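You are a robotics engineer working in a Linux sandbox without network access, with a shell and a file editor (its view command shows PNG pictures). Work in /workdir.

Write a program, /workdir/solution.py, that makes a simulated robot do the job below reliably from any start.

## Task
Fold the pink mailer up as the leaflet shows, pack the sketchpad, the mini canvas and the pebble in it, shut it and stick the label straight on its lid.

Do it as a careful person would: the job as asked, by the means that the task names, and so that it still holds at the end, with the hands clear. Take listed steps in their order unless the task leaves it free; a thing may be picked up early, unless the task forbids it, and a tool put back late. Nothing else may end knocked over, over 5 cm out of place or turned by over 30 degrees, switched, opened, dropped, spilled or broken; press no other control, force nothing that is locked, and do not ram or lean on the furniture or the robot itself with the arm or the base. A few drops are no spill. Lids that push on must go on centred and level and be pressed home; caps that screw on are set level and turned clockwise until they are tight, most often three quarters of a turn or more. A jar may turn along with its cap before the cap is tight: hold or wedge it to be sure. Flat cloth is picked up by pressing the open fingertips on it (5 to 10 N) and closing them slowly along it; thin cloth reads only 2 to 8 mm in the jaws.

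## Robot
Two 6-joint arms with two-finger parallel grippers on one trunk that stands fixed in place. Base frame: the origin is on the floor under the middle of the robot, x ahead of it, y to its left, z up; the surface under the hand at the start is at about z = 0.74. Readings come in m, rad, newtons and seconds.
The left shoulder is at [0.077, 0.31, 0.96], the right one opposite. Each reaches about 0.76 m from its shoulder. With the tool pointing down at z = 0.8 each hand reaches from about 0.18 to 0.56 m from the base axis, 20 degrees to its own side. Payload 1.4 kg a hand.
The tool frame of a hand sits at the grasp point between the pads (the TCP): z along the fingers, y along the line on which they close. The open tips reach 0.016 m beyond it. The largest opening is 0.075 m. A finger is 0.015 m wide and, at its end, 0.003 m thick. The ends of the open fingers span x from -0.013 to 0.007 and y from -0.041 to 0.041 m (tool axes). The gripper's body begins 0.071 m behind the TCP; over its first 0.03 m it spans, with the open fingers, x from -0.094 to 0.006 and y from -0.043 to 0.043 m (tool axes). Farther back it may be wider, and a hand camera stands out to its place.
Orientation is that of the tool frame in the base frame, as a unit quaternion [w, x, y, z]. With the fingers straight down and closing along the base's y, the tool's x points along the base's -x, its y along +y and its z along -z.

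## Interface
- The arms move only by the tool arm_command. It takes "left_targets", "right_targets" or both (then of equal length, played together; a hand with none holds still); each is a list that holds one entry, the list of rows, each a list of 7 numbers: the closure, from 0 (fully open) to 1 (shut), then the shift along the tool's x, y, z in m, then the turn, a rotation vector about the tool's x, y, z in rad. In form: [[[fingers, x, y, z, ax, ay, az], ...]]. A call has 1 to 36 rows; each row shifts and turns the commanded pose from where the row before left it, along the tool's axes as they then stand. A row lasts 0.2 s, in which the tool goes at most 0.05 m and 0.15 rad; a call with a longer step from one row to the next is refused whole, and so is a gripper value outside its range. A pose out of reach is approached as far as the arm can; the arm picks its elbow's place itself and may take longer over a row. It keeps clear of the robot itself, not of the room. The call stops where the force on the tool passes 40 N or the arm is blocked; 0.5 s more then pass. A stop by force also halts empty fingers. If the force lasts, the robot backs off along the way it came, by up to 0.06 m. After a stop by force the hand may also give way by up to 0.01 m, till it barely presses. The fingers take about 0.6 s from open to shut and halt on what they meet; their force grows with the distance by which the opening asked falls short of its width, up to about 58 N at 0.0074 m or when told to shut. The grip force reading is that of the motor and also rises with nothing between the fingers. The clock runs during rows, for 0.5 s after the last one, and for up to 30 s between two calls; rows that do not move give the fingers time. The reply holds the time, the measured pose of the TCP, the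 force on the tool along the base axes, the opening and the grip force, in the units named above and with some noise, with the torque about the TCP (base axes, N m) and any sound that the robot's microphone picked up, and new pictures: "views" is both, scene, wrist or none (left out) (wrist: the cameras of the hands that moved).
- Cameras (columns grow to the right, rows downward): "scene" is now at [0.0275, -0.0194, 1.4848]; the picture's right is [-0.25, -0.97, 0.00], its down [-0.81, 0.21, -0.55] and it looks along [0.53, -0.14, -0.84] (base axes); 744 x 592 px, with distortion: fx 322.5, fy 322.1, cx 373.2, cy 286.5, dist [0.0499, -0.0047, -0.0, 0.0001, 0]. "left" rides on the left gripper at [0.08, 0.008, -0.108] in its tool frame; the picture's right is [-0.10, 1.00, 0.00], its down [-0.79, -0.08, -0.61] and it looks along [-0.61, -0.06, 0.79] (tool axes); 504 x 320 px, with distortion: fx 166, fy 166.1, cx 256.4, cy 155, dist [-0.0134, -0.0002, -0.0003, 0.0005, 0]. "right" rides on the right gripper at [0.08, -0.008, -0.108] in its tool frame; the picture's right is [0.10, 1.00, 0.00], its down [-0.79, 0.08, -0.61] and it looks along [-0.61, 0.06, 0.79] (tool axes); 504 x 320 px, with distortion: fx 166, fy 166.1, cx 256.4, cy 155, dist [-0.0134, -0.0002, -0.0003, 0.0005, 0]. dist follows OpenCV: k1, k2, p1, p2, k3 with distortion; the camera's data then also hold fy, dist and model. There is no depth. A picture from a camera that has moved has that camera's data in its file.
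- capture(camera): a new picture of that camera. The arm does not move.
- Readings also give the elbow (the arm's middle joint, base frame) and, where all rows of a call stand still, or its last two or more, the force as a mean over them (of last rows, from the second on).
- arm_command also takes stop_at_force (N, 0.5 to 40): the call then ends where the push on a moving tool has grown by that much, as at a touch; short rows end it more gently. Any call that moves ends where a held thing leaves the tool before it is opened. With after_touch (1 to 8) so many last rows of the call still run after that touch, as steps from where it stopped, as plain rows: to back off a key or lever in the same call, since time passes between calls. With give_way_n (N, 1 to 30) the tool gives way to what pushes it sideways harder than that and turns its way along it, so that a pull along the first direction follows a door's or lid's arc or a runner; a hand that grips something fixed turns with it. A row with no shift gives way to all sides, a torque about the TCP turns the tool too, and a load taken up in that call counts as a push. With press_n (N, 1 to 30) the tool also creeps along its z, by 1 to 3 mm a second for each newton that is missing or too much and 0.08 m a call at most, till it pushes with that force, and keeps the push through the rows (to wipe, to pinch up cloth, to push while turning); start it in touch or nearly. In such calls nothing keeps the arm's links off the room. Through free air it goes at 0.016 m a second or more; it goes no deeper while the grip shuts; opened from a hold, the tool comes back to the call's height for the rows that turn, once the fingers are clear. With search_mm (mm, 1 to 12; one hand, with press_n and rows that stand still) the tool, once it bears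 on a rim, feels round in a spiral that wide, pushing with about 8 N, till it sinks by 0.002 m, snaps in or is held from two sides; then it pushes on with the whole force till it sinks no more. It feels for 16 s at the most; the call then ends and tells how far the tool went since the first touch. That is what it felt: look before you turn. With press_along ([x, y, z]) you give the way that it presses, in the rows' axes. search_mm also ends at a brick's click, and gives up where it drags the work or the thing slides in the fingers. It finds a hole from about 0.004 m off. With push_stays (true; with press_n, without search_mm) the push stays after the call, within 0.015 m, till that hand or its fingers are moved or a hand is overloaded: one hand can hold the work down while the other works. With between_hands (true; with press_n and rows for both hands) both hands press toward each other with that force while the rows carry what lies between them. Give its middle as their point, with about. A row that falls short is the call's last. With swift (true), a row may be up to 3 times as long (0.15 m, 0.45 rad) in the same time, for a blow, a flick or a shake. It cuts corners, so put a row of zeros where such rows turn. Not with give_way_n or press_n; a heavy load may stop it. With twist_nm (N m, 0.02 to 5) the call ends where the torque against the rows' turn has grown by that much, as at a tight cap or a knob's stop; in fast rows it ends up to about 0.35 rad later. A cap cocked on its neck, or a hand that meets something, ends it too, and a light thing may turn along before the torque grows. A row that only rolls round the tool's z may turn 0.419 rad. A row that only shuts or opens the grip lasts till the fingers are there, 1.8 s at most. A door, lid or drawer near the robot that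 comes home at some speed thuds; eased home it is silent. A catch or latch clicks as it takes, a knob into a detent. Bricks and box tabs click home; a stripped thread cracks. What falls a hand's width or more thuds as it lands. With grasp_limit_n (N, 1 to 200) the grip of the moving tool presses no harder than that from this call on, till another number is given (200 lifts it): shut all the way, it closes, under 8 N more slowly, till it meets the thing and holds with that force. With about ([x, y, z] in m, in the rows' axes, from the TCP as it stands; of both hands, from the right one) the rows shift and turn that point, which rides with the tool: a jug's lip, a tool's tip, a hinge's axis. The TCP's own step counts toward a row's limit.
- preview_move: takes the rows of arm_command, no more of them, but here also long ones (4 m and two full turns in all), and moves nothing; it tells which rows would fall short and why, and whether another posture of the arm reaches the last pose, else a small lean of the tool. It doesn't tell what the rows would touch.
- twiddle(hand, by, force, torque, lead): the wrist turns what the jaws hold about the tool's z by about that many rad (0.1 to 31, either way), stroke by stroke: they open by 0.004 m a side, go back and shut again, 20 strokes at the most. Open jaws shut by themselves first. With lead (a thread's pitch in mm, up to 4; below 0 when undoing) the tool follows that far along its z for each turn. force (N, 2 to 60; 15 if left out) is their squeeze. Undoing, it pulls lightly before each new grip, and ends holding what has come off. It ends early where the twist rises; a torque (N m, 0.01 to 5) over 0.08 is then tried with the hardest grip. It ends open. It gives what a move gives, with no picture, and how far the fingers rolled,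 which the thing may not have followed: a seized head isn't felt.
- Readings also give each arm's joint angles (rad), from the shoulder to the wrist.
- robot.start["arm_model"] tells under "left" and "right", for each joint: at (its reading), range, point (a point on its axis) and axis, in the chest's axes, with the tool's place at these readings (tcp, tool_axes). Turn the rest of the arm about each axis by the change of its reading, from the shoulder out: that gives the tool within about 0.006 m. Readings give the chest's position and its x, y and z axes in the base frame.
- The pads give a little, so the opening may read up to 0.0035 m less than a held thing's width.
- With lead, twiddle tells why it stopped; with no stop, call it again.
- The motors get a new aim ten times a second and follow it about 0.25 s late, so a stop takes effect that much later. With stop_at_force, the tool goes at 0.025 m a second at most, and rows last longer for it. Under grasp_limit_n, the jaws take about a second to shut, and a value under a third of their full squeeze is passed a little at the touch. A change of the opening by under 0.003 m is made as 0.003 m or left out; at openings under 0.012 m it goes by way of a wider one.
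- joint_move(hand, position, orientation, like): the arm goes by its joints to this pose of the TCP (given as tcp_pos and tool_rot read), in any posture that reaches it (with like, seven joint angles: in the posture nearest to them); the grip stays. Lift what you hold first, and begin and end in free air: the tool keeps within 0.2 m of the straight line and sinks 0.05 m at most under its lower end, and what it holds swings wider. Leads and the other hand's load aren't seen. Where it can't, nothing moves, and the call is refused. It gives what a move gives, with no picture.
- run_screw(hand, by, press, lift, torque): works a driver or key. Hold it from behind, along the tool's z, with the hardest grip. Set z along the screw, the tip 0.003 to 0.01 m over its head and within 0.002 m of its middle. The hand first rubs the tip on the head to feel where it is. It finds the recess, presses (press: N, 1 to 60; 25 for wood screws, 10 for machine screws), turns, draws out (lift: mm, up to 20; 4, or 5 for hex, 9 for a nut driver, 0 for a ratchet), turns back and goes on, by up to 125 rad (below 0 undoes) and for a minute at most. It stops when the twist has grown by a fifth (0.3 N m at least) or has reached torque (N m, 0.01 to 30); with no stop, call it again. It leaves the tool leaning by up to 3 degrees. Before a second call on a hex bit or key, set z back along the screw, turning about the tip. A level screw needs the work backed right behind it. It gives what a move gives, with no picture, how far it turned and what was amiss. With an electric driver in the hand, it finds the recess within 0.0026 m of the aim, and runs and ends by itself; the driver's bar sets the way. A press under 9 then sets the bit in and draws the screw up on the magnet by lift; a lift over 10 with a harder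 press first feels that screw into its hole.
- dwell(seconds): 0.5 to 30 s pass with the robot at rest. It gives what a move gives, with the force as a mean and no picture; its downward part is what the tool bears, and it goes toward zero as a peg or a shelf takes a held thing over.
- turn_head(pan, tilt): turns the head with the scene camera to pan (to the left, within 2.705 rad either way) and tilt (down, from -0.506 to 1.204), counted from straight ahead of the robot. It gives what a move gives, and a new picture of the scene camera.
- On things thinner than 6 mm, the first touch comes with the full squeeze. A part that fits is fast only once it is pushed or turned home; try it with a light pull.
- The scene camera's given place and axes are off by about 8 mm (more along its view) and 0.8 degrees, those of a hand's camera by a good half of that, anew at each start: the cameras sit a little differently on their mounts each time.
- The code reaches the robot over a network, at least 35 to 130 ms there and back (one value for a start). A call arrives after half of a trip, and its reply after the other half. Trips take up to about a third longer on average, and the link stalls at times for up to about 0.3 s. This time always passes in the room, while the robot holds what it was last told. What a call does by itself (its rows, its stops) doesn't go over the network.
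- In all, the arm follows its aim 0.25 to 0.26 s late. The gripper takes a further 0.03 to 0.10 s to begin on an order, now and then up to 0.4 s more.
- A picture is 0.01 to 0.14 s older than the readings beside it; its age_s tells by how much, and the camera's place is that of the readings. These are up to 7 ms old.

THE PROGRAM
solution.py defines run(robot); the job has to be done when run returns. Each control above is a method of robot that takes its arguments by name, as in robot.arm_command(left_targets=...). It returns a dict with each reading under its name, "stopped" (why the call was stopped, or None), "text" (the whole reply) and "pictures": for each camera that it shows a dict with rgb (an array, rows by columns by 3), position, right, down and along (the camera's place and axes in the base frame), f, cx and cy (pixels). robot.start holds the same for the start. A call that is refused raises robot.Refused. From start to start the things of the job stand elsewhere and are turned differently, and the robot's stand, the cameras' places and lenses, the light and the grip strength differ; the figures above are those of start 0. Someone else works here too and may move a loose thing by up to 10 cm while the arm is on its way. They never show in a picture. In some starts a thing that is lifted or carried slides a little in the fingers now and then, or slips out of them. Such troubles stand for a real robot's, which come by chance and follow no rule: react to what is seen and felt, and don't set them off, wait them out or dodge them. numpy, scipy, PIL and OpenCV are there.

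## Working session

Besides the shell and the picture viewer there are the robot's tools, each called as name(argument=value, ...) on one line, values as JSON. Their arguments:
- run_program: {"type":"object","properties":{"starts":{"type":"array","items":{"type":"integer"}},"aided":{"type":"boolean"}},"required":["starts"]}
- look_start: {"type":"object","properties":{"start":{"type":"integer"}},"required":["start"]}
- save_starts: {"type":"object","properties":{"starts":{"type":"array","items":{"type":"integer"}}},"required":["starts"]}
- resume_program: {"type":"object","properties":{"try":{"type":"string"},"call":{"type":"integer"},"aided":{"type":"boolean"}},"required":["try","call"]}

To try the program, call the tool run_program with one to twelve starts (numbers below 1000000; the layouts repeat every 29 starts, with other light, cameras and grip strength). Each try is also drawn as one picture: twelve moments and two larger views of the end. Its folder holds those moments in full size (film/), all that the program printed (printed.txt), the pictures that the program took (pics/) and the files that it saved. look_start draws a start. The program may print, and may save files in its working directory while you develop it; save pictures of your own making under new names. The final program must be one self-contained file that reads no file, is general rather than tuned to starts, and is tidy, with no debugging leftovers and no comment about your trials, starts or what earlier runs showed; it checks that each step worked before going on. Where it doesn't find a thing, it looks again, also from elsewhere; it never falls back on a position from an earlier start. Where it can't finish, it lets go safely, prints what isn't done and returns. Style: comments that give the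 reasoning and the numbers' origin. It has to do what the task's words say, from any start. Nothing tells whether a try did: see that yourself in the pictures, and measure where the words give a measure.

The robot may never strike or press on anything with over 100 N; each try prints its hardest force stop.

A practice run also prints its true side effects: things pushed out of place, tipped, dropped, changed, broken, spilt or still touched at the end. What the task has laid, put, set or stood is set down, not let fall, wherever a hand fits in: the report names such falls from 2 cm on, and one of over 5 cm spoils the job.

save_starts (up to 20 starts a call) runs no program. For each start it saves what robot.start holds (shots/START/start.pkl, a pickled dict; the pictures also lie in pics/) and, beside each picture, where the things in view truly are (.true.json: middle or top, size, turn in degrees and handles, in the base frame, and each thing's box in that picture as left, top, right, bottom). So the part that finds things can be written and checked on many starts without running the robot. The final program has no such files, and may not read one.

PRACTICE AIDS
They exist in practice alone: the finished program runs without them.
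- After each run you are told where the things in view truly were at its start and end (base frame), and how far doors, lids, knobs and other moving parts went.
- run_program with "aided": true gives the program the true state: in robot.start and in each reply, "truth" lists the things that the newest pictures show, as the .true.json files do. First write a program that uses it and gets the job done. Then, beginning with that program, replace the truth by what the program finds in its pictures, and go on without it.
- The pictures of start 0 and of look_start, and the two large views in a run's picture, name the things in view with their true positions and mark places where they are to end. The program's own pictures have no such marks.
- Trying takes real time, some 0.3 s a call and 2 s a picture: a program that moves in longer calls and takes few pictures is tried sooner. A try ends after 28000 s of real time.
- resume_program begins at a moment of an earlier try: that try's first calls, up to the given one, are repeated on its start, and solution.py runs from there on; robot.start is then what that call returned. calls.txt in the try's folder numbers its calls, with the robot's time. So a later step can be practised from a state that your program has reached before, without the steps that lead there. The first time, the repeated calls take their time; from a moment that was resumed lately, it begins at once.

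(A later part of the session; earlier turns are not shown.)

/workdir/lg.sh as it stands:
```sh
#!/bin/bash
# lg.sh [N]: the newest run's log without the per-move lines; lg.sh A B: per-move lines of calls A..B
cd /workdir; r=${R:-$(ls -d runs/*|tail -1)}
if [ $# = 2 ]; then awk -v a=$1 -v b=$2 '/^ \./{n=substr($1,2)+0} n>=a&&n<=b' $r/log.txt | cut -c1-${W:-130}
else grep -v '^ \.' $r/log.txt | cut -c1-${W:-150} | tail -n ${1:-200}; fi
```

run_program(starts=[7,5,8,9,13,16], aided=true)

```text
start 7: the program ran to its end; ended at 724 s after 274 calls; force stops 0; side effects: mailer left side is still touched; mailer left inner is still touched; mailer left dust is still touched; picture: runs/069_start7/film.png
truly, at the start (base frame, m): pink mailer middle [0.429, -0.146, 0.741], turned -77.0 degrees; sketchpad middle [0.447, 0.382, 0.754], turned -40.0 degrees; pink mailer inside top [0.433, -0.145, 0.743], turned -77.0 degrees; mini canvas middle [0.537, 0.363, 0.754], turned -124.0 degrees; pebble middle [0.487, 0.3, 0.755], turned 52.0 degrees; label middle [0.614, 0.251, 0.821], turned -128.0 degrees; pink mailer left front ear middle [0.316, -0.053, 0.741], turned to -0.0 degrees (shut 90.0, open 0.0); pink mailer left wall top middle [0.394, 0.01, 0.741], turned to 0.0 degrees (shut 90.0, open 0.0); pink mailer left inner wall middle [0.386, 0.043, 0.741], turned to 0.0 degrees (shut 90.0, open 0.0); pink mailer left outer wall middle [0.401, -0.024, 0.741], turned to -0.0 degrees (shut 90.0, open 0.0); pink mailer front wall middle [0.341, -0.166, 0.741], turned to 0.0 degrees (shut 90.0, open 0.0); pink mailer left back ear middle [0.49, -0.013, 0.741], turned to 0.0 degrees (shut 90.0, open 0.0); pink mailer back wall middle [0.518,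 -0.126, 0.741], turned to -0.0 degrees (shut 90.0, open 0.0); pink mailer right front ear middle [0.368, -0.279, 0.741], turned to -0.0 degrees (shut 90.0, open 0.0); pink mailer left lid wing middle [0.581, -0.003, 0.741], turned to 0.0 degrees (shut 90.0, open 0.0); pink mailer right outer wall middle [0.457, -0.268, 0.741], turned to -0.0 degrees (shut 90.0, open 0.0)
truly, at the end (base frame, m): pink mailer middle [0.391, -0.205, 0.753], turned -95.0 degrees; sketchpad middle [0.447, 0.382, 0.754], turned -40.0 degrees; pink mailer inside top [0.395, -0.206, 0.753], turned -95.0 degrees; mini canvas middle [0.537, 0.363, 0.754], turned -124.0 degrees; pebble middle [0.487, 0.3, 0.755], turned 52.0 degrees; label middle [0.614, 0.251, 0.821], turned -128.0 degrees; pink mailer left wall top middle [0.411, -0.117, 0.815], turned to 72.6 degrees (shut 90.0, open 0.0); pink mailer left inner wall middle [0.406, -0.119, 0.786], turned to 107.6 degrees (shut 90.0, open 0.0); pink mailer left outer wall middle [0.406, -0.113, 0.784], turned to 89.9 degrees (shut 90.0, open 0.0); pink mailer left front ear middle [0.37, -0.113, 0.792], turned to 89.7 degrees (shut 90.0, open 0.0); pink mailer left lid wing middle [0.504, -0.11, 0.853], turned to 0.4 degrees (shut 90.0, open 0.0); pink mailer back wall middle [0.458, -0.212, 0.772], turned to 82.7 degrees (shut 90.0, open 0.0); pink mailer front wall middle [0.335, -0.2, 0.795], turned to 82.8 degrees (shut 90.0, open 0.0); pink mailer lid middle [0.494, -0.215, 0.853], turned to -8.6 degrees (shut 90.0, open 0.0); pink mailer right back ear middle [0.424, -0.303, 0.778], turned to 79.7 degrees (shut 90.0, open 0.0); pink mailer right front ear middle [0.352, -0.295, 0.792], turned to 82.8 degrees (shut 90.0, open 0.0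)
truly, parts that move: pink mailer left front ear turns from 90 (shut) to 0 (open) degrees: -0 at the start, -0 to 164.3 on the way, 89.7 at the end; pink mailer left wall top turns from 90 (shut) to 0 (open) degrees: 0 at the start, -0.6 to 94.1 on the way, 72.6 at the end; pink mailer left inner wall turns from 90 (shut) to 0 (open) degrees: 0 at the start, 0 to 113.3 on the way, 107.6 at the end; pink mailer left outer wall turns from 90 (shut) to 0 (open) degrees: -0 at the start, -0.1 to 90.1 on the way, 89.9 at the end; pink mailer front wall turns from 90 (shut) to 0 (open) degrees: 0 at the start, -0.5 to 92.3 on the way, 82.8 at the end; pink mailer left back ear turns from 90 (shut) to 0 (open) degrees: 0 at the start, 0 to 168.3 on the way, 89.7 at the end; pink mailer back wall turns from 90 (shut) to 0 (open) degrees: -0 at the start, -0.3 to 91.8 on the way, 82.7 at the end; pink mailer right front ear turns from 90 (shut) to 0 (open) degrees: -0 at the start, -0 to 165.4 on the way, 82.8 at the end

start 5: the program ran to its end; ended at 624 s after 262 calls; force stops 0; side effects: mailer is still touched; picture: runs/069_start5/film.png
truly, at the start (base frame, m): pink mailer middle [0.395, -0.132, 0.741], turned -70.0 degrees; sketchpad middle [0.414, 0.235, 0.754], turned -14.0 degrees; pink mailer inside top [0.399, -0.13, 0.743], turned -70.0 degrees; mini canvas middle [0.503, 0.257, 0.754], turned -98.0 degrees; pebble middle [0.486, 0.179, 0.755], turned 78.0 degrees; label middle [0.622, 0.191, 0.821], turned -102.0 degrees; pink mailer left front ear middle [0.272, -0.053, 0.741], turned to -0.0 degrees (shut 90.0, open 0.0); pink mailer left outer wall middle [0.352, -0.014, 0.741], turned to -0.0 degrees (shut 90.0,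 open 0.0); pink mailer left wall top middle [0.341, 0.018, 0.741], turned to 0.0 degrees (shut 90.0, open 0.0); pink mailer left inner wall middle [0.329, 0.051, 0.741], turned to 0.0 degrees (shut 90.0, open 0.0); pink mailer front wall middle [0.311, -0.163, 0.741], turned to 0.0 degrees (shut 90.0, open 0.0); pink mailer left back ear middle [0.439, 0.008, 0.741], turned to 0.0 degrees (shut 90.0, open 0.0); small grey board middle [0.553, 0.205, 0.743], turned -102.0 degrees; pink mailer back wall middle [0.481, -0.101, 0.741], turned to -0.0 degrees (shut 90.0, open 0.0); pink mailer right front ear middle [0.352, -0.271, 0.741], turned to -0.0 degrees (shut 90.0, open 0.0); pink mailer left lid wing middle [0.528, 0.029, 0.741], turned to 0.0 degrees (shut 90.0, open 0.0)
truly, at the end (base frame, m): pink mailer middle [0.421, -0.122, 0.741], turned -130.0 degrees; sketchpad middle [0.414, 0.235, 0.754], turned -14.0 degrees; pink mailer inside top [0.424, -0.125, 0.743], turned -130.0 degrees; mini canvas middle [0.503, 0.257, 0.754], turned -98.0 degrees; pebble middle [0.486, 0.179, 0.755], turned 78.0 degrees; label middle [0.622, 0.191, 0.821], turned -102.0 degrees; pink mailer front wall middle [0.362, -0.073, 0.766], turned to 52.8 degrees (shut 90.0, open 0.0); pink mailer left front ear middle [0.437, -0.015, 0.781], turned to 84.6 degrees (shut 90.0, open 0.0); pink mailer right back ear middle [0.411, -0.231, 0.781], turned to 89.7 degrees (shut 90.0, open 0.0); pink mailer left outer wall middle [0.494, -0.035, 0.766], turned to 49.6 degrees (shut 90.0, open 0.0); pink mailer right front ear middle [0.319, -0.157, 0.781], turned to 86.4 degrees (shut 90.0, open 0.0); pink mailer left inner wall middle [0.489, -0.041, 0.811], turned to 56.6 degrees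 (shut 90.0, open 0.0); pink mailer right lid wing middle [0.476, -0.306, 0.803], turned to -1.2 degrees (shut 90.0, open 0.0); pink mailer back wall middle [0.484, -0.175, 0.764], turned to 44.3 degrees (shut 90.0, open 0.0); pink mailer left back ear middle [0.527, -0.093, 0.781], turned to 88.4 degrees (shut 90.0, open 0.0); pink mailer left wall top middle [0.507, -0.02, 0.793], turned to 45.3 degrees (shut 90.0, open 0.0)
truly, parts that move: pink mailer left front ear turns from 90 (shut) to 0 (open) degrees: -0 at the start, -0 to 167.5 on the way, 84.6 at the end; pink mailer left outer wall turns from 90 (shut) to 0 (open) degrees: -0 at the start, -0.1 to 90 on the way, 49.6 at the end; pink mailer left wall top turns from 90 (shut) to 0 (open) degrees: 0 at the start, -0.4 to 105.2 on the way, 45.3 at the end; pink mailer left inner wall turns from 90 (shut) to 0 (open) degrees: 0 at the start, 0 to 109.9 on the way, 56.6 at the end; pink mailer front wall turns from 90 (shut) to 0 (open) degrees: 0 at the start, 0 to 92.3 on the way, 52.8 at the end; pink mailer left back ear turns from 90 (shut) to 0 (open) degrees: 0 at the start, 0 to 168.3 on the way, 88.4 at the end; pink mailer back wall turns from 90 (shut) to 0 (open) degrees: -0 at the start, -0.2 to 92.3 on the way, 44.3 at the end; pink mailer right front ear turns from 90 (shut) to 0 (open) degrees: -0 at the start, -0 to 165 on the way, 86.4 at the end

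start 8: the program ran to its end; ended at 660 s after 270 calls; force stops 0; side effects: mailer right back ear is still touched; mailer left inner is still touched; picture: runs/069_start8/film.png
truly, at the start (base frame, m): pink mailer middle [0.437, -0.142, 0.741], turned -110.0 degrees; sketchpad middle [0.415, 0.313, 0.754], turned -21.0 degrees; pink mailer inside top [0.441, -0.144, 0.743], turned -110.0 degrees; mini canvas middle [0.505, 0.324, 0.754], turned -105.0 degrees; pebble middle [0.479, 0.248, 0.755], turned 71.0 degrees; label middle [0.616, 0.243, 0.821], turned -109.0 degrees; pink mailer front wall middle [0.353, -0.111, 0.741], turned to 0.0 degrees (shut 90.0, open 0.0); pink mailer left front ear middle [0.394, -0.002, 0.741], turned to -0.0 degrees (shut 90.0, open 0.0); small grey board middle [0.549, 0.266, 0.743], turned -109.0 degrees; pink mailer right front ear middle [0.313, -0.22, 0.741], turned to -0.0 degrees (shut 90.0, open 0.0); pink mailer left outer wall middle [0.48, -0.025, 0.741], turned to -0.0 degrees (shut 90.0, open 0.0); pink mailer left wall top middle [0.493, 0.008, 0.741], turned to 0.0 degrees (shut 90.0, open 0.0); pink mailer left inner wall middle [0.504, 0.04, 0.741], turned to 0.0 degrees (shut 90.0, open 0.0); pink mailer right outer wall middle [0.394, -0.259, 0.741], turned to -0.0 degrees (shut 90.0, open 0.0); label feeder middle [0.654, 0.23, 0.783], turned -109.0 degrees; pink mailer right wall top middle [0.382, -0.292, 0.741], turned to 0.0 degrees (shut 90.0, open 0.0)
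truly, at the end (base frame, m): pink mailer middle [0.414, -0.108, 0.744], turned -141.0 degrees; pink mailer inside top [0.416, -0.111, 0.745], turned -141.0 degrees; pebble middle [0.479, 0.248, 0.755], turned 71.0 degrees; label middle [0.616, 0.243, 0.821], turned -109.0 degrees; pink mailer right back ear middle [0.363, -0.188, 0.774], turned to 88.9 degrees (shut 90.0, open 0.0); pink mailer left inner wall middle [0.534, -0.01, 0.777], turned to 60.3 degrees (shut 90.0, open 0.0); pink mailer right outer wall middle [0.316, -0.186, 0.745], turned to 0.3 degrees (shut 90.0, open 0.0); pink mailer right front ear middle [0.308, -0.12, 0.783], turned to 87.6 degrees (shut 90.0, open 0.0); pink mailer left wall top middle [0.538, -0.008, 0.745], turned to 42.6 degrees (shut 90.0, open 0.0); pink mailer left outer wall middle [0.511, -0.029, 0.743], turned to 0.6 degrees (shut 90.0, open 0.0); pink mailer left back ear middle [0.504, -0.075, 0.772], turned to 88.2 degrees (shut 90.0, open 0.0); pink mailer right wall top middle [0.289, -0.208, 0.746], turned to -0.4 degrees (shut 90.0, open 0.0); pink mailer left front ear middle [0.453, -0.003, 0.781], turned to 77.4 degrees (shut 90.0, open 0.0); pink mailer left lid wing middle [0.531, -0.083, 0.864], turned to -1.2 degrees (shut 90.0, open 0.0); pink mailer right lid wing middle [0.366, -0.215, 0.867], turned to -1.5 degrees (shut 90.0, open 0.0); pink mailer back wall middle [0.45, -0.152, 0.776], turned to 92.3 degrees (shut 90.0, open 0.0)
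truly, parts that move: pink mailer front wall turns from 90 (shut) to 0 (open) degrees: 0 at the start, 0 to 92.1 on the way, 52.9 at the end; pink mailer left front ear turns from 90 (shut) to 0 (open) degrees: -0 at the start, -0 to 167.7 on the way, 77.4 at the end; pink mailer right front ear turns from 90 (shut) to 0 (open) degrees: -0 at the start, -0 to 165.7 on the way, 87.6 at the end; pink mailer left outer wall turns from 90 (shut) to 0 (open) degrees: -0 at the start, -0.2 to 90.4 on the way, 0.6 at the end; pink mailer left wall top turns from 90 (shut) to 0 (open) degrees: 0 at the start, -0.3 to 111.9 on the way, 42.6 at the end; pink mailer left inner wall turns from 90 (shut) to 0 (open) degrees: 0 at the start, 0 to 94.5 on the way, 60.3 at the end; pink mailer right outer wall turns from 90 (shut) to 0 (open) degrees: -0 at the start, -0.1 to 1.4 on the way, 0.3 at the end; pink mailer right wall top turns from 90 (shut) to 0 (open) degrees: 0 at the start, -0.7 to 2.5 on the way, -0.4 at the end

start 9: the program ran to its end; ended at 730 s after 277 calls; force stops 0; side effects: mailer right back ear is still touched; mailer left back ear is still touched; mailer flap is still touched; picture: runs/069_start9/film.png
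truly, at the start (base frame, m): pink mailer middle [0.468, -0.22, 0.741], turned -129.0 degrees; sketchpad middle [0.395, 0.165, 0.754], turned -13.0 degrees; pink mailer inside top [0.471, -0.222, 0.743], turned -129.0 degrees; mini canvas middle [0.484, 0.188, 0.754], turned -97.0 degrees; pebble middle [0.468, 0.11, 0.755], turned 79.0 degrees; label middle [0.604, 0.124, 0.821], turned -101.0 degrees; pink mailer right front ear middle [0.326, -0.253, 0.741], turned to -0.0 degrees (shut 90.0, open 0.0); pink mailer front wall middle [0.398, -0.163, 0.741], turned to 0.0 degrees (shut 90.0, open 0.0); pink mailer right outer wall middle [0.389, -0.317, 0.741], turned to -0.0 degrees (shut 90.0, open 0.0); pink mailer left front ear middle [0.473, -0.074, 0.741], turned to -0.0 degrees (shut 90.0, open 0.0); pink mailer right wall top middle [0.367, -0.344, 0.741], turned to 0.0 degrees (shut 90.0, open 0.0); pink mailer right inner wall middle [0.345, -0.37, 0.741], turned to 0.0 degrees (shut 90.0, open 0.0); pink mailer left outer wall middle [0.547, -0.123, 0.741], turned to -0.0 degrees (shut 90.0, open 0.0); pink mailer right back ear middle [0.464, -0.366, 0.741], turned to 0.0 degrees (shut 90.0, open 0.0); small grey board middle [0.535, 0.137, 0.743], turned -101.0 degrees; pink mailer back wall middle [0.539, -0.277, 0.741], turned to -0.0 degrees (shut 90.0, open 0.0)
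truly, at the end (base frame, m): pink mailer middle [0.469, -0.205, 0.741], turned -118.0 degrees; sketchpad middle [0.395, 0.165, 0.754], turned -13.0 degrees; pink mailer inside top [0.473, -0.207, 0.743], turned -118.0 degrees; mini canvas middle [0.484, 0.188, 0.754], turned -97.0 degrees; pebble middle [0.468, 0.11, 0.755], turned 79.0 degrees; label middle [0.604, 0.124, 0.821], turned -101.0 degrees; pink mailer left back ear middle [0.54, -0.139, 0.771], turned to 87.3 degrees (shut 90.0, open 0.0); pink mailer left outer wall middle [0.526, -0.097, 0.754], turned to 22.8 degrees (shut 90.0, open 0.0); pink mailer right back ear middle [0.455, -0.3, 0.771], turned to 88.9 degrees (shut 90.0, open 0.0); pink mailer left wall top middle [0.54, -0.07, 0.769], turned to 44.7 degrees (shut 90.0, open 0.0); pink mailer left inner wall middle [0.542, -0.066, 0.803], turned to 17.7 degrees (shut 90.0, open 0.0); pink mailer right front ear middle [0.356, -0.268, 0.775], turned to 45.4 degrees (shut 90.0, open 0.0); pink mailer left front ear middle [0.453, -0.093, 0.781], turned to 86.1 degrees (shut 90.0, open 0.0); pink mailer right outer wall middle [0.411, -0.316, 0.742], turned to 0.0 degrees (shut 90.0, open 0.0); pink mailer left lid wing middle [0.571, -0.139, 0.863], turned to -0.3 degrees (shut 90.0, open 0.0); pink mailer right lid wing middle [0.473, -0.326, 0.863], turned to -0.8 degrees (shut 90.0, open 0.0)
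truly, parts that move: pink mailer right front ear turns from 90 (shut) to 0 (open) degrees: -0 at the start, -0 to 165.6 on the way, 45.4 at the end; pink mailer front wall turns from 90 (shut) to 0 (open) degrees: 0 at the start, -0.2 to 82.4 on the way, 37.7 at the end; pink mailer right outer wall turns from 90 (shut) to 0 (open) degrees: -0 at the start, -0.1 to 0.4 on the way, 0 at the end; pink mailer left front ear turns from 90 (shut) to 0 (open) degrees: -0 at the start, -0 to 167.5 on the way, 86.1 at the end; pink mailer right wall top turns from 90 (shut) to 0 (open) degrees: 0 at the start, -0.5 to 3.8 on the way, -0.3 at the end; pink mailer right inner wall turns from 90 (shut) to 0 (open) degrees: 0 at the start, 0 to 46.6 on the way, 18.5 at the end; pink mailer left outer wall turns from 90 (shut) to 0 (open) degrees: -0 at the start, -0.2 to 42.2 on the way, 22.8 at the end; pink mailer right back ear turns from 90 (shut) to 0 (open) degrees: 0 at the start, -0.2 to 167.9 on the way, 88.9 at the end

start 13: the program ran to its end; ended at 562 s after 231 calls; force stops 0; side effects: none; picture: runs/069_start13/film.png
truly, at the start (base frame, m): pink mailer middle [0.394, -0.259, 0.741], turned -72.0 degrees; sketchpad middle [0.404, 0.048, 0.754], turned -7.0 degrees; pink mailer inside top [0.398, -0.258, 0.743], turned -72.0 degrees; mini canvas middle [0.489, 0.082, 0.754], turned -91.0 degrees; pebble middle [0.482, 0.002, 0.755], turned 85.0 degrees; label middle [0.616, 0.031, 0.821], turned -95.0 degrees; pink mailer front wall middle [0.309, -0.287, 0.741], turned to 0.0 degrees (shut 90.0, open 0.0); pink mailer left front ear middle [0.273, -0.177, 0.741], turned to -0.0 degrees (shut 90.0, open 0.0); pink mailer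 right front ear middle [0.346, -0.398, 0.741], turned to -0.0 degrees (shut 90.0, open 0.0); pink mailer left outer wall middle [0.355, -0.141, 0.741], turned to -0.0 degrees (shut 90.0, open 0.0); pink mailer right outer wall middle [0.433, -0.378, 0.741], turned to -0.0 degrees (shut 90.0, open 0.0); pink mailer back wall middle [0.48, -0.231, 0.741], turned to -0.0 degrees (shut 90.0, open 0.0); pink mailer left wall top middle [0.344, -0.107, 0.741], turned to 0.0 degrees (shut 90.0, open 0.0); pink mailer right wall top middle [0.444, -0.411, 0.741], turned to 0.0 degrees (shut 90.0, open 0.0); pink mailer left back ear middle [0.443, -0.121, 0.741], turned to 0.0 degrees (shut 90.0, open 0.0); pink mailer right back ear middle [0.515, -0.342, 0.741], turned to 0.0 degrees (shut 90.0, open 0.0)
truly, at the end (base frame, m): pink mailer middle [0.352, -0.222, 0.787], turned -128.0 degrees; sketchpad middle [0.404, 0.048, 0.754], turned -7.0 degrees; pink mailer inside top [0.355, -0.224, 0.785], turned -128.0 degrees; mini canvas middle [0.489, 0.082, 0.754], turned -91.0 degrees; pebble middle [0.482, 0.002, 0.755], turned 85.0 degrees; label middle [0.616, 0.031, 0.821], turned -95.0 degrees; pink mailer right inner wall middle [0.242, -0.38, 0.795], turned to 19.8 degrees (shut 90.0, open 0.0); pink mailer right wall top middle [0.255, -0.349, 0.788], turned to -0.2 degrees (shut 90.0, open 0.0); pink mailer right front ear middle [0.293, -0.29, 0.855], turned to 89.0 degrees (shut 90.0, open 0.0); pink mailer right outer wall middle [0.276, -0.321, 0.787], turned to 1.0 degrees (shut 90.0, open 0.0); pink mailer right back ear middle [0.35, -0.337, 0.768], turned to 83.5 degrees (shut 90.0, open 0.0); pink mailer right lid wing middle [0.414, -0.402, 0.742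], turned to 0.2 degrees (shut 90.0, open 0.0); pink mailer front wall middle [0.328, -0.203, 0.862], turned to 54.2 degrees (shut 90.0, open 0.0); pink mailer back wall middle [0.408, -0.264, 0.742], turned to 49.6 degrees (shut 90.0, open 0.0); pink mailer lid middle [0.478, -0.319, 0.742], turned to 0.3 degrees (shut 90.0, open 0.0); pink mailer left front ear middle [0.404, -0.145, 0.854], turned to 85.2 degrees (shut 90.0, open 0.0)
truly, parts that move: pink mailer front wall turns from 90 (shut) to 0 (open) degrees: 0 at the start, -0.5 to 92.3 on the way, 54.2 at the end; pink mailer left front ear turns from 90 (shut) to 0 (open) degrees: -0 at the start, -0 to 167.7 on the way, 85.2 at the end; pink mailer right front ear turns from 90 (shut) to 0 (open) degrees: -0 at the start, -0 to 167.5 on the way, 89 at the end; pink mailer left outer wall turns from 90 (shut) to 0 (open) degrees: -0 at the start, -0.1 to 90.3 on the way, 88.1 at the end; pink mailer right outer wall turns from 90 (shut) to 0 (open) degrees: -0 at the start, -0.1 to 1.3 on the way, 1 at the end; pink mailer back wall turns from 90 (shut) to 0 (open) degrees: -0 at the start, -0.2 to 92.3 on the way, 49.6 at the end; pink mailer left wall top turns from 90 (shut) to 0 (open) degrees: 0 at the start, -0.5 to 106 on the way, 60.6 at the end; pink mailer right wall top turns from 90 (shut) to 0 (open) degrees: 0 at the start, -0.5 to 2.6 on the way, -0.2 at the end

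start 16: the program ran to its end; ended at 646 s after 239 calls; force stops 0; side effects: none; picture: runs/069_start16/film.png
truly, at the start (base frame, m): pink mailer middle [0.359, -0.223, 0.741], turned -56.0 degrees; sketchpad middle [0.542, 0.177, 0.754], turned -163.0 degrees; pink mailer inside top [0.362, -0.221, 0.743], turned -56.0 degrees; mini canvas middle [0.477, 0.113, 0.754], turned 113.0 degrees; pebble middle [0.451, 0.189, 0.755], turned -71.0 degrees; label middle [0.34, 0.109, 0.821], turned 109.0 degrees; pink mailer left outer wall middle [0.288, -0.12, 0.741], turned to -0.0 degrees (shut 90.0, open 0.0); pink mailer left wall top middle [0.269, -0.091, 0.741], turned to 0.0 degrees (shut 90.0, open 0.0); pink mailer left front ear middle [0.22, -0.178, 0.741], turned to -0.0 degrees (shut 90.0, open 0.0); pink mailer left inner wall middle [0.249, -0.063, 0.741], turned to 0.0 degrees (shut 90.0, open 0.0); pink mailer left back ear middle [0.367, -0.077, 0.741], turned to 0.0 degrees (shut 90.0, open 0.0); pink mailer front wall middle [0.284, -0.274, 0.741], turned to 0.0 degrees (shut 90.0, open 0.0); pink mailer back wall middle [0.434, -0.172, 0.741], turned to -0.0 degrees (shut 90.0, open 0.0); pink mailer left lid wing middle [0.448, -0.035, 0.741], turned to 0.0 degrees (shut 90.0, open 0.0); label feeder middle [0.302, 0.096, 0.783], turned 109.0 degrees; pink mailer lid middle [0.507, -0.122, 0.741], turned to -0.0 degrees (shut 90.0, open 0.0)
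truly, at the end (base frame, m): pink mailer middle [0.371, -0.183, 0.741], turned -138.0 degrees; sketchpad middle [0.542, 0.177, 0.754], turned -163.0 degrees; pink mailer inside top [0.374, -0.186, 0.743], turned -138.0 degrees; mini canvas middle [0.477, 0.113, 0.754], turned 113.0 degrees; pebble middle [0.451, 0.189, 0.755], turned -71.0 degrees; label middle [0.34, 0.109, 0.821], turned 109.0 degrees; pink mailer right lid wing middle [0.365, -0.335, 0.844], turned to -1.3 degrees (shut 90.0, open 0.0); pink mailer right inner wall middle [0.227, -0.312, 0.752], turned to 19.0 degrees (shut 90.0, open 0.0); pink mailer right wall top middle [0.252, -0.29, 0.742], turned to -0.2 degrees (shut 90.0, open 0.0); pink mailer right back ear middle [0.327, -0.271, 0.775], turned to 87.2 degrees (shut 90.0, open 0.0); pink mailer tuck flap middle [0.485, -0.311, 0.902], turned to -0.8 degrees (shut 90.0, open 0.0); folded white t-shirt middle [0.337, -0.72, 0.771], turned -89.0 degrees; pink mailer right outer wall middle [0.278, -0.267, 0.742], turned to 0.2 degrees (shut 90.0, open 0.0); folded teal t-shirt middle [0.347, -0.716, 0.75], turned -91.0 degrees; pink mailer lid middle [0.443, -0.264, 0.844], turned to -39.4 degrees (shut 90.0, open 0.0); pink mailer right front ear middle [0.278, -0.217, 0.775], turned to 86.3 degrees (shut 90.0, open 0.0)
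truly, parts that move: pink mailer left outer wall turns from 90 (shut) to 0 (open) degrees: -0 at the start, -0.4 to 89.8 on the way, 89.7 at the end; pink mailer left wall top turns from 90 (shut) to 0 (open) degrees: 0 at the start, -0.4 to 99.4 on the way, 77.5 at the end; pink mailer left front ear turns from 90 (shut) to 0 (open) degrees: -0 at the start, -0 to 166.7 on the way, 89.9 at the end; pink mailer left inner wall turns from 90 (shut) to 0 (open) degrees: 0 at the start, 0 to 104.1 on the way, 101.7 at the end; pink mailer left back ear turns from 90 (shut) to 0 (open) degrees: 0 at the start, 0 to 168.2 on the way, 89.9 at the end; pink mailer front wall turns from 90 (shut) to 0 (open) degrees: 0 at the start, 0 to 92.3 on the way, 83 at the end; pink mailer back wall turns from 90 (shut) to 0 (open) degrees: -0 at the start, -0.4 to 92.3 on the way, 82.9 at the end; pink mailer left lid wing turns from 90 (shut) to 0 (open) degrees: 0 at the start, -1.3 to 0.3 on the way, -1.3 at the end
```

```bash
cd /workdir; for s in 7 16; do echo == $s; R=runs/069_start$s W=140 ./lg.sh 70; done
```

```text
== 7
stroke back=79 dm[-1 -4 -0] 
look160 r  133/41 dm[2 4 -0] d[0 -0 -0] back=32(32) Rbe=87(89)
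stroke back=84 dm[0 -5 -2] 
> hold_ear L -1 -33 
look167 l  186/48 dm[-4 5 1] d[-4 0 -1] front=39 back=84 lid=-1 Lbe=88(89) Lo=29(28)
> capture R 1 6 ease 0.08 the other arm 
look172 r  200/29 dm[-1 5 0] d[0 -7 5] front=39(39) back=89(91) Rfe=86(87) Rbe=87
one Lo=21 Rfe=95 dm[1 -6 -0] 
> roll_side L -1 -31 44 ease 0.19 the other arm 
look178 l  191/36 dm[-5 5 1] d[-3 -1 1] front=92(92) back=89 Lo=24(24) Lt=45(47) Li=12(11) Rfe=86(94)
rest Lo=47 Rfe=94 dm[5 -5 -1] 
shut Li=112 Lo=90 Lt=68 Rfe=93 dm[5 -6 -2] 
look184 l BAD 118/97 dm[-5 -4 -1] d[5 2 -0] Lo=90(50) Lt=90(50) Li=90(62)
locking the left side: the mailer is not as it was thought to be
== looking round | call 184 t 456 real 632 [377 -71 -134]
look190 s  364/17 dm[-1 4 0] d[3 -3 -2] base=-0 front=53 back=45 Lfe=89 Lbe=87 Lo=48 Lt=57 Li=47 Lw=-3 Rfe=86(88) Rbe=87(82) Ro=1(0) Rt=-0(-
> overview R 0.333 -0.183 -20 
look192 r  260/42 dm[-2 5 0] d[-1 1 -0] 
look193 r  265/26 dm[-1 4 -0] d[1 -1 -0] base=-0 front=52(54) back=47(47) Lfe=88 Lbe=88 Lo=45 Lt=55 Li=45 Lw=-3 Rfe=87(88) Rbe=80(82) Ro=2(0
== locking the left side | call 193 t 478 real 658 [383 -63 -132]
> bring_there (0.383 -0.063 -132) ease 0.23 the other arm 
> hold_base L -0.015 -0.025 (-12 -27) 
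> raise_wall R 1 1 18 -42 1 
look198 r  167/45 dm[-1 5 0] d[-0 1 0] back=47(47) Lt=55(48) Li=45(60) Rbe=81(82)
stroke Rbe=89 back=90 dm[2 -6 -2] 
> hold_ear L -1 -33 ease 0.90 the other arm 
look206 l  141/44 dm[-3 4 2] d[-1 -2 -0] front=54 back=91 lid=-2 Lbe=88 Lo=49(48) Lt=55(48) Li=45(59) Rbe=81(89)
locking the left side: the ear is not in the jaws
== looking round | call 207 t 539 real 723 [382 -64 -132]
look213 s  353/39 dm[-1 5 1] d[-2 -0 -1] base=0 front=52 back=44 Lfe=86 Lbe=89 Lo=49 Lt=56 Li=46 Lw=-4 Rfe=85 Rbe=81(86) Ro=1(0) Rt=-0(-0) R
> overview R 0.338 -0.19 -20 
look215 r  260/56 dm[-1 5 1] d[0 0 -0] 
look216 r  264/42 dm[-1 4 1] d[-0 -1 -0] base=-0 front=51(52) back=45(44) Lfe=85 Lbe=90 Lo=50 Lt=58 Li=48 Lw=-4 Rfe=86(87) Rbe=83(86) Ro=1(0
== locking the left side | call 216 t 560 real 744 [388 -71 -137]
> bring_there (0.388 -0.0708 -137) ease 0.23 the other arm 
> hold_base L -0.015 -0.025 (-12 -27) 
> raise_wall R 1 1 18 -42 1 
look221 r  159/44 dm[-1 4 1] d[-0 -0 0] back=45(44) Lo=50(15) Lt=58(41) Rbe=83(86)
stroke Rbe=89 back=91 dm[2 -4 -1] 
> hold_ear L -1 -33 ease 0.84 the other arm 
look229 l  148/73 dm[-4 2 1] d[-1 -2 -0] front=52 back=93(91) lid=-2 Lbe=90(89) Lo=13
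> capture R 1 6 ease 0.28 the other arm 
look234 r  212/40 dm[-0 6 0] d[5 -3 2] front=51 back=91(92) Lt=58(41) Rfe=86(87) Rbe=86
one Li=53 Lt=41 Rfe=92 dm[0 -6 -0] 
> roll_side L -1 -31 44 ease 0.18 the other arm 
look240 l  197/29 dm[-0 6 1] d[0 -0 1] front=90(91) back=92 Lo=13(15) Lt=53(41) Li=43(53)
rest Li=53 Lo=36 Lt=44 Rfe=92 dm[0 -6 -1] 
shut Lfe=90 Li=113 Lo=90 Lt=67 Rfe=91 dm[0 -6 -1] 
look246 l  187/40 dm[-0 4 2] d[-0 1 1] Lo=49(49) Lt=60(49) Li=51(64)
> roll_side L -1 -31 44 ease 0.23 the other arm 
look248 l  202/26 dm[-2 6 2] d[-1 1 0] front=90(90) back=90 Lo=50(49) Lt=60(49) Li=51(64)
rest Li=64 Lt=48 Rfe=91 dm[2 -6 -2] 
shut Lfe=90 Li=112 Lo=90 Lt=68 dm[3 -6 -2] 
look254 l  193/48 dm[-1 3 2] d[1 1 1] Lo=90(90) Lt=90(71) Li=90(108)
locking the left side: the left side has not clicked
== looking round | call 254 t 672 real 882 [392 -72 -131]
look260 s BAD 127/154 dm[-23 20 10] d[20 -13 -7] base=0 front=42 back=40 Lfe=85 Lbe=90 Lo=90 Lt=90 Li=90 Lw=-4 Rfe=86(88) Rbe=86(80) Ro=2(0)
look261 s  291/29 dm[-2 6 1] d[21 -14 -9] base=-0 front=83 back=80 Lfe=85 Lbe=90 Lo=90 Lt=90 Li=90 Lw=-1 Rfe=86(88) Rbe=81(80) Ro=1(0) Rt=-0
> overview R 0.341 -0.189 -20 
look263 r  191/34 dm[-1 5 1] d[1 -1 -0] 
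look264 r  194/36 dm[-1 5 1] d[0 -0 -0] base=0 front=82(83) back=81(83) Lfe=85 Lbe=90 Lo=90 Lt=90 Li=90 Lw=-3 Rfe=85(88) Rbe=86(80) Ro=2(0) 
== locking the left side | call 264 t 696 real 905 [392 -70 -132]
> bring_there (0.4 -0.21 -103) ease 0.17 out of reach 
> drag R 1 -1 -8 (0.4 -0.21 -103) ease 0.94 the table's edge 
look266 r  191/50 dm[-1 5 1] d[0 0 0] front=83(83) Rfe=86(88)
look271 r  194/38 dm[0 4 0] d[-11 9 7] front=83(83) Rfe=86(83)
> drag R -1 1 -8 (0.4 -0.21 -103) 
look273 r  103/23 dm[-3 3 1] d[-3 -1 1] back=80(83) Lbe=90(90) Lt=90(72) Li=90(106)
locking the left side: the ear is not in the jaws
== looking round | call 274 t 724 real 936 [386 -199 -95]
== 16
look120 l  217/37 dm[5 -1 1] d[-2 1 0] Lo=1(0) Li=19(20)
look122 l  156/46 dm[6 -1 1] d[1 -0 0] Lo=43 Li=19(22)
== creasing the left flap | call 123 t 303 real 401 [360 -240 -129]
> bring_there (0.36 -0.15 -117) ease 0.71 the card meets things 
> drag R 1 1 -8 (0.36 -0.15 -117) ease 0.97 the card meets things 
look126 r  221/18 dm[6 -3 1] d[0 -2 -1] back=-2(-0) Rbe=86(87)
look131 r  217/22 dm[7 1 0] d[-1 -1 0] back=-2(-0) Rbe=86(87)
> crease_top L -1 -8 32 ease 0.65 other things 
look134 l  269/36 dm[5 3 0] d[-2 2 -0] Lo=42(41) Li=21(22)
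bend Li=15 Lo=8 Lt=99 dm[-9 -4 -2] tilt 2
look141 l  307/38 dm[6 2 1] d[-7 -0 -1] Lo=23(23) Lt=48(51) Li=16(14)
== raising the front wall | call 141 t 342 real 443 [351 -149 -118]
> bring_there (0.365 -0.2 -53) 
> drag R -1 1 -8 (0.365 -0.2 -53) 
look144 r  231/24 dm[5 2 1] d[-1 0 -0] back=-2(-0) Lbe=88(89)
look149 r  222/15 dm[6 5 0] d[0 0 -1] back=-2(0) Lbe=88(89)
> raise_wall R 1 -1 -35 25 0 
look151 r  316/31 dm[6 1 0] d[-0 -4 -0] front=1(1) Rfe=85(85)
stroke Rfe=90 front=60 dm[-7 -1 -0] 
look157 r  286/39 dm[6 1 0] d[-0 0 -0] front=24(23) Rfe=85(86)
stroke Rfe=89 front=83 dm[-8 -2 -0] 
look163 r  333/34 dm[5 3 1] d[-3 0 0] front=40(40) Rfe=85(86)
== locking the left side | call 163 t 390 real 518 [363 -200 -53]
> bring_there (0.38 -0.18 -139) ease 0.53 the card meets things 
> drag R -1 1 -8 (0.38 -0.18 -139) 
look165 r  227/16 dm[6 4 1] d[1 2 -0] back=-2(-0) Lbe=88(89)
look170 r  231/18 dm[6 2 0] d[1 1 0] back=-2(0) Lbe=89(90)
> hold_base L -0.015 -0.025 (-12 -27) 
> raise_wall R 1 1 25 -42 1 ease 0.36 the strokes are too short 
look175 r  220/16 dm[6 2 0] d[-0 -0 0] back=-2(0) Rbe=85(87)
stroke Rbe=89 back=67 dm[-6 -2 -0] 
look181 r  122/53 dm[6 1 0] d[-0 -1 -0] back=23(25) Rbe=85(87)
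stroke back=91 dm[-5 -3 -2] 
> hold_ear L -1 -38 
look188 l  177/65 dm[5 2 1] d[1 -0 -1] front=40 back=89 lid=4 Lbe=88(90) Lo=26(26)
> capture R 1 3 ease 0.24 the trunk 
look193 r  180/27 dm[7 4 -0] d[-0 -1 1] front=38 back=89(92) Rfe=85(86) Rbe=86
one Rfe=93 dm[-7 -4 0] 
> roll_side L -1 -31 36 ease 0.47 the other arm 
look199 l  146/49 dm[4 3 1] d[-3 -1 1] front=93(92) back=88 Lo=26(26) Lt=48(50) Li=15(14) Rfe=85(93)
rest Lo=46 Rfe=94 dm[-4 -3 -1] 
shut Li=104 Lo=90 Lt=76 Rfe=91 dm[-1 -2 -1] 
locking the left side: out of reach
== looking round | call 204 t 495 real 665 [374 -185 -138]
look210 s  219/108 dm[5 2 1] d[13 -14 -7] base=-1 front=93 back=80 Lfe=88 Lbe=88 Lo=26 Lt=48 Li=15 Lw=-3 Rfe=85(86) Rbe=86(85) Ro=0(0) Rt=-0
> overview R 0.328 -0.304 -20 
look212 r BAD 129/115 dm[5 2 1] d[-0 1 -0] front=93(83)
look213 r  173/76 dm[4 3 -0] d[-1 1 -1] base=1 front=82(83) back=82(83) Lfe=87 Lbe=88 Lo=26 Lt=48 Li=15 Lw=-0 Rfe=84(86) Rbe=84(85) Ro=2(0) 
== locking the left side | call 213 t 519 real 696 [377 -183 -138]
> bring_there (0.377 -0.183 -138) ease 0.28 the other arm 
> hold_base L -0.015 -0.025 (-12 -27) 
> raise_wall R 1 1 18 -42 1 ease 0.28 the mailer 
look218 r  155/38 dm[7 2 -0] d[3 -1 -0] back=77(83) Lo=26(90) Lt=48(78) Li=15(101) Rbe=84(85)
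stroke Li=102 Rbe=91 back=91 lid=-50 dm[-9 0 -1] 
> hold_ear L -1 -33 
look226 l BAD 93/88 dm[9 -0 1] d[-3 3 1] front=82 back=92(91) lid=2 Lbe=88 Lo=26(90) Lt=48(78) Li=15(102) Rbe=84(91)
locking the left side: the mailer is not as it was thought to be
== looking round | call 226 t 568 real 752 [380 -184 -138]
look232 s BAD 170/150 dm[-6 8 4] d[11 -8 -4] base=0 front=42 back=40 lid=2(-39) Lfe=87 Lbe=88 Lo=26 Lt=48 Li=15 Lw=-0 Rfe=85(86) Rbe=84(87) 
look233 s BAD 168/160 dm[-6 8 4] d[10 -10 -4] base=0 front=42 back=40 lid=2(-39) Lfe=87 Lbe=88 Lo=26 Lt=48 Li=15 Lw=-0 Rfe=85(86) Rbe=84(87)
look234 s BAD 185/149 dm[-6 13 4] d[11 -10 -4] base=0 front=42 back=40 lid=2(-39) Lfe=87 Lbe=88 Lo=26 Lt=48 Li=15 Lw=-0 Rfe=85(86) Rbe=84(87
look235 s BAD 158/148 dm[-6 8 4] d[12 -8 -5] base=0 front=42 back=40 lid=2(-39) Lfe=87 Lbe=88 Lo=26 Lt=48 Li=15 Lw=-0 Rfe=85(86) Rbe=84(87) 
looking round: the mailer is not to be seen
== looking round | call 235 t 599 real 788 [365 -175 -134]
look236 s BAD 157/222 dm[-6 8 4] d[13 -9 -5] base=0 front=42 back=40 lid=2(-39) Lfe=87 Lbe=88 Lo=26 Lt=48 Li=15 Lw=-0 Rfe=85(86) Rbe=84(87) 
look237 s BAD 149/232 dm[-6 8 4] d[12 -14 -6] base=0 front=42 back=40 lid=2(-39) Lfe=87 Lbe=88 Lo=26 Lt=48 Li=15 Lw=-0 Rfe=85(86) Rbe=84(87)
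look238 s BAD 157/241 dm[-6 13 4] d[13 -7 -2] base=0 front=42 back=40 lid=2(-39) Lfe=87 Lbe=88 Lo=26 Lt=48 Li=15 Lw=-0 Rfe=85(86) Rbe=84(87)
look239 s BAD 152/241 dm[-6 8 4] d[14 -4 -3] base=0 front=42 back=40 lid=2(-39) Lfe=87 Lbe=88 Lo=26 Lt=48 Li=15 Lw=-0 Rfe=85(86) Rbe=84(87) 
looking round: the mailer is not to be seen
== looking round | call 239 t 646 real 866 [365 -175 -134]
```

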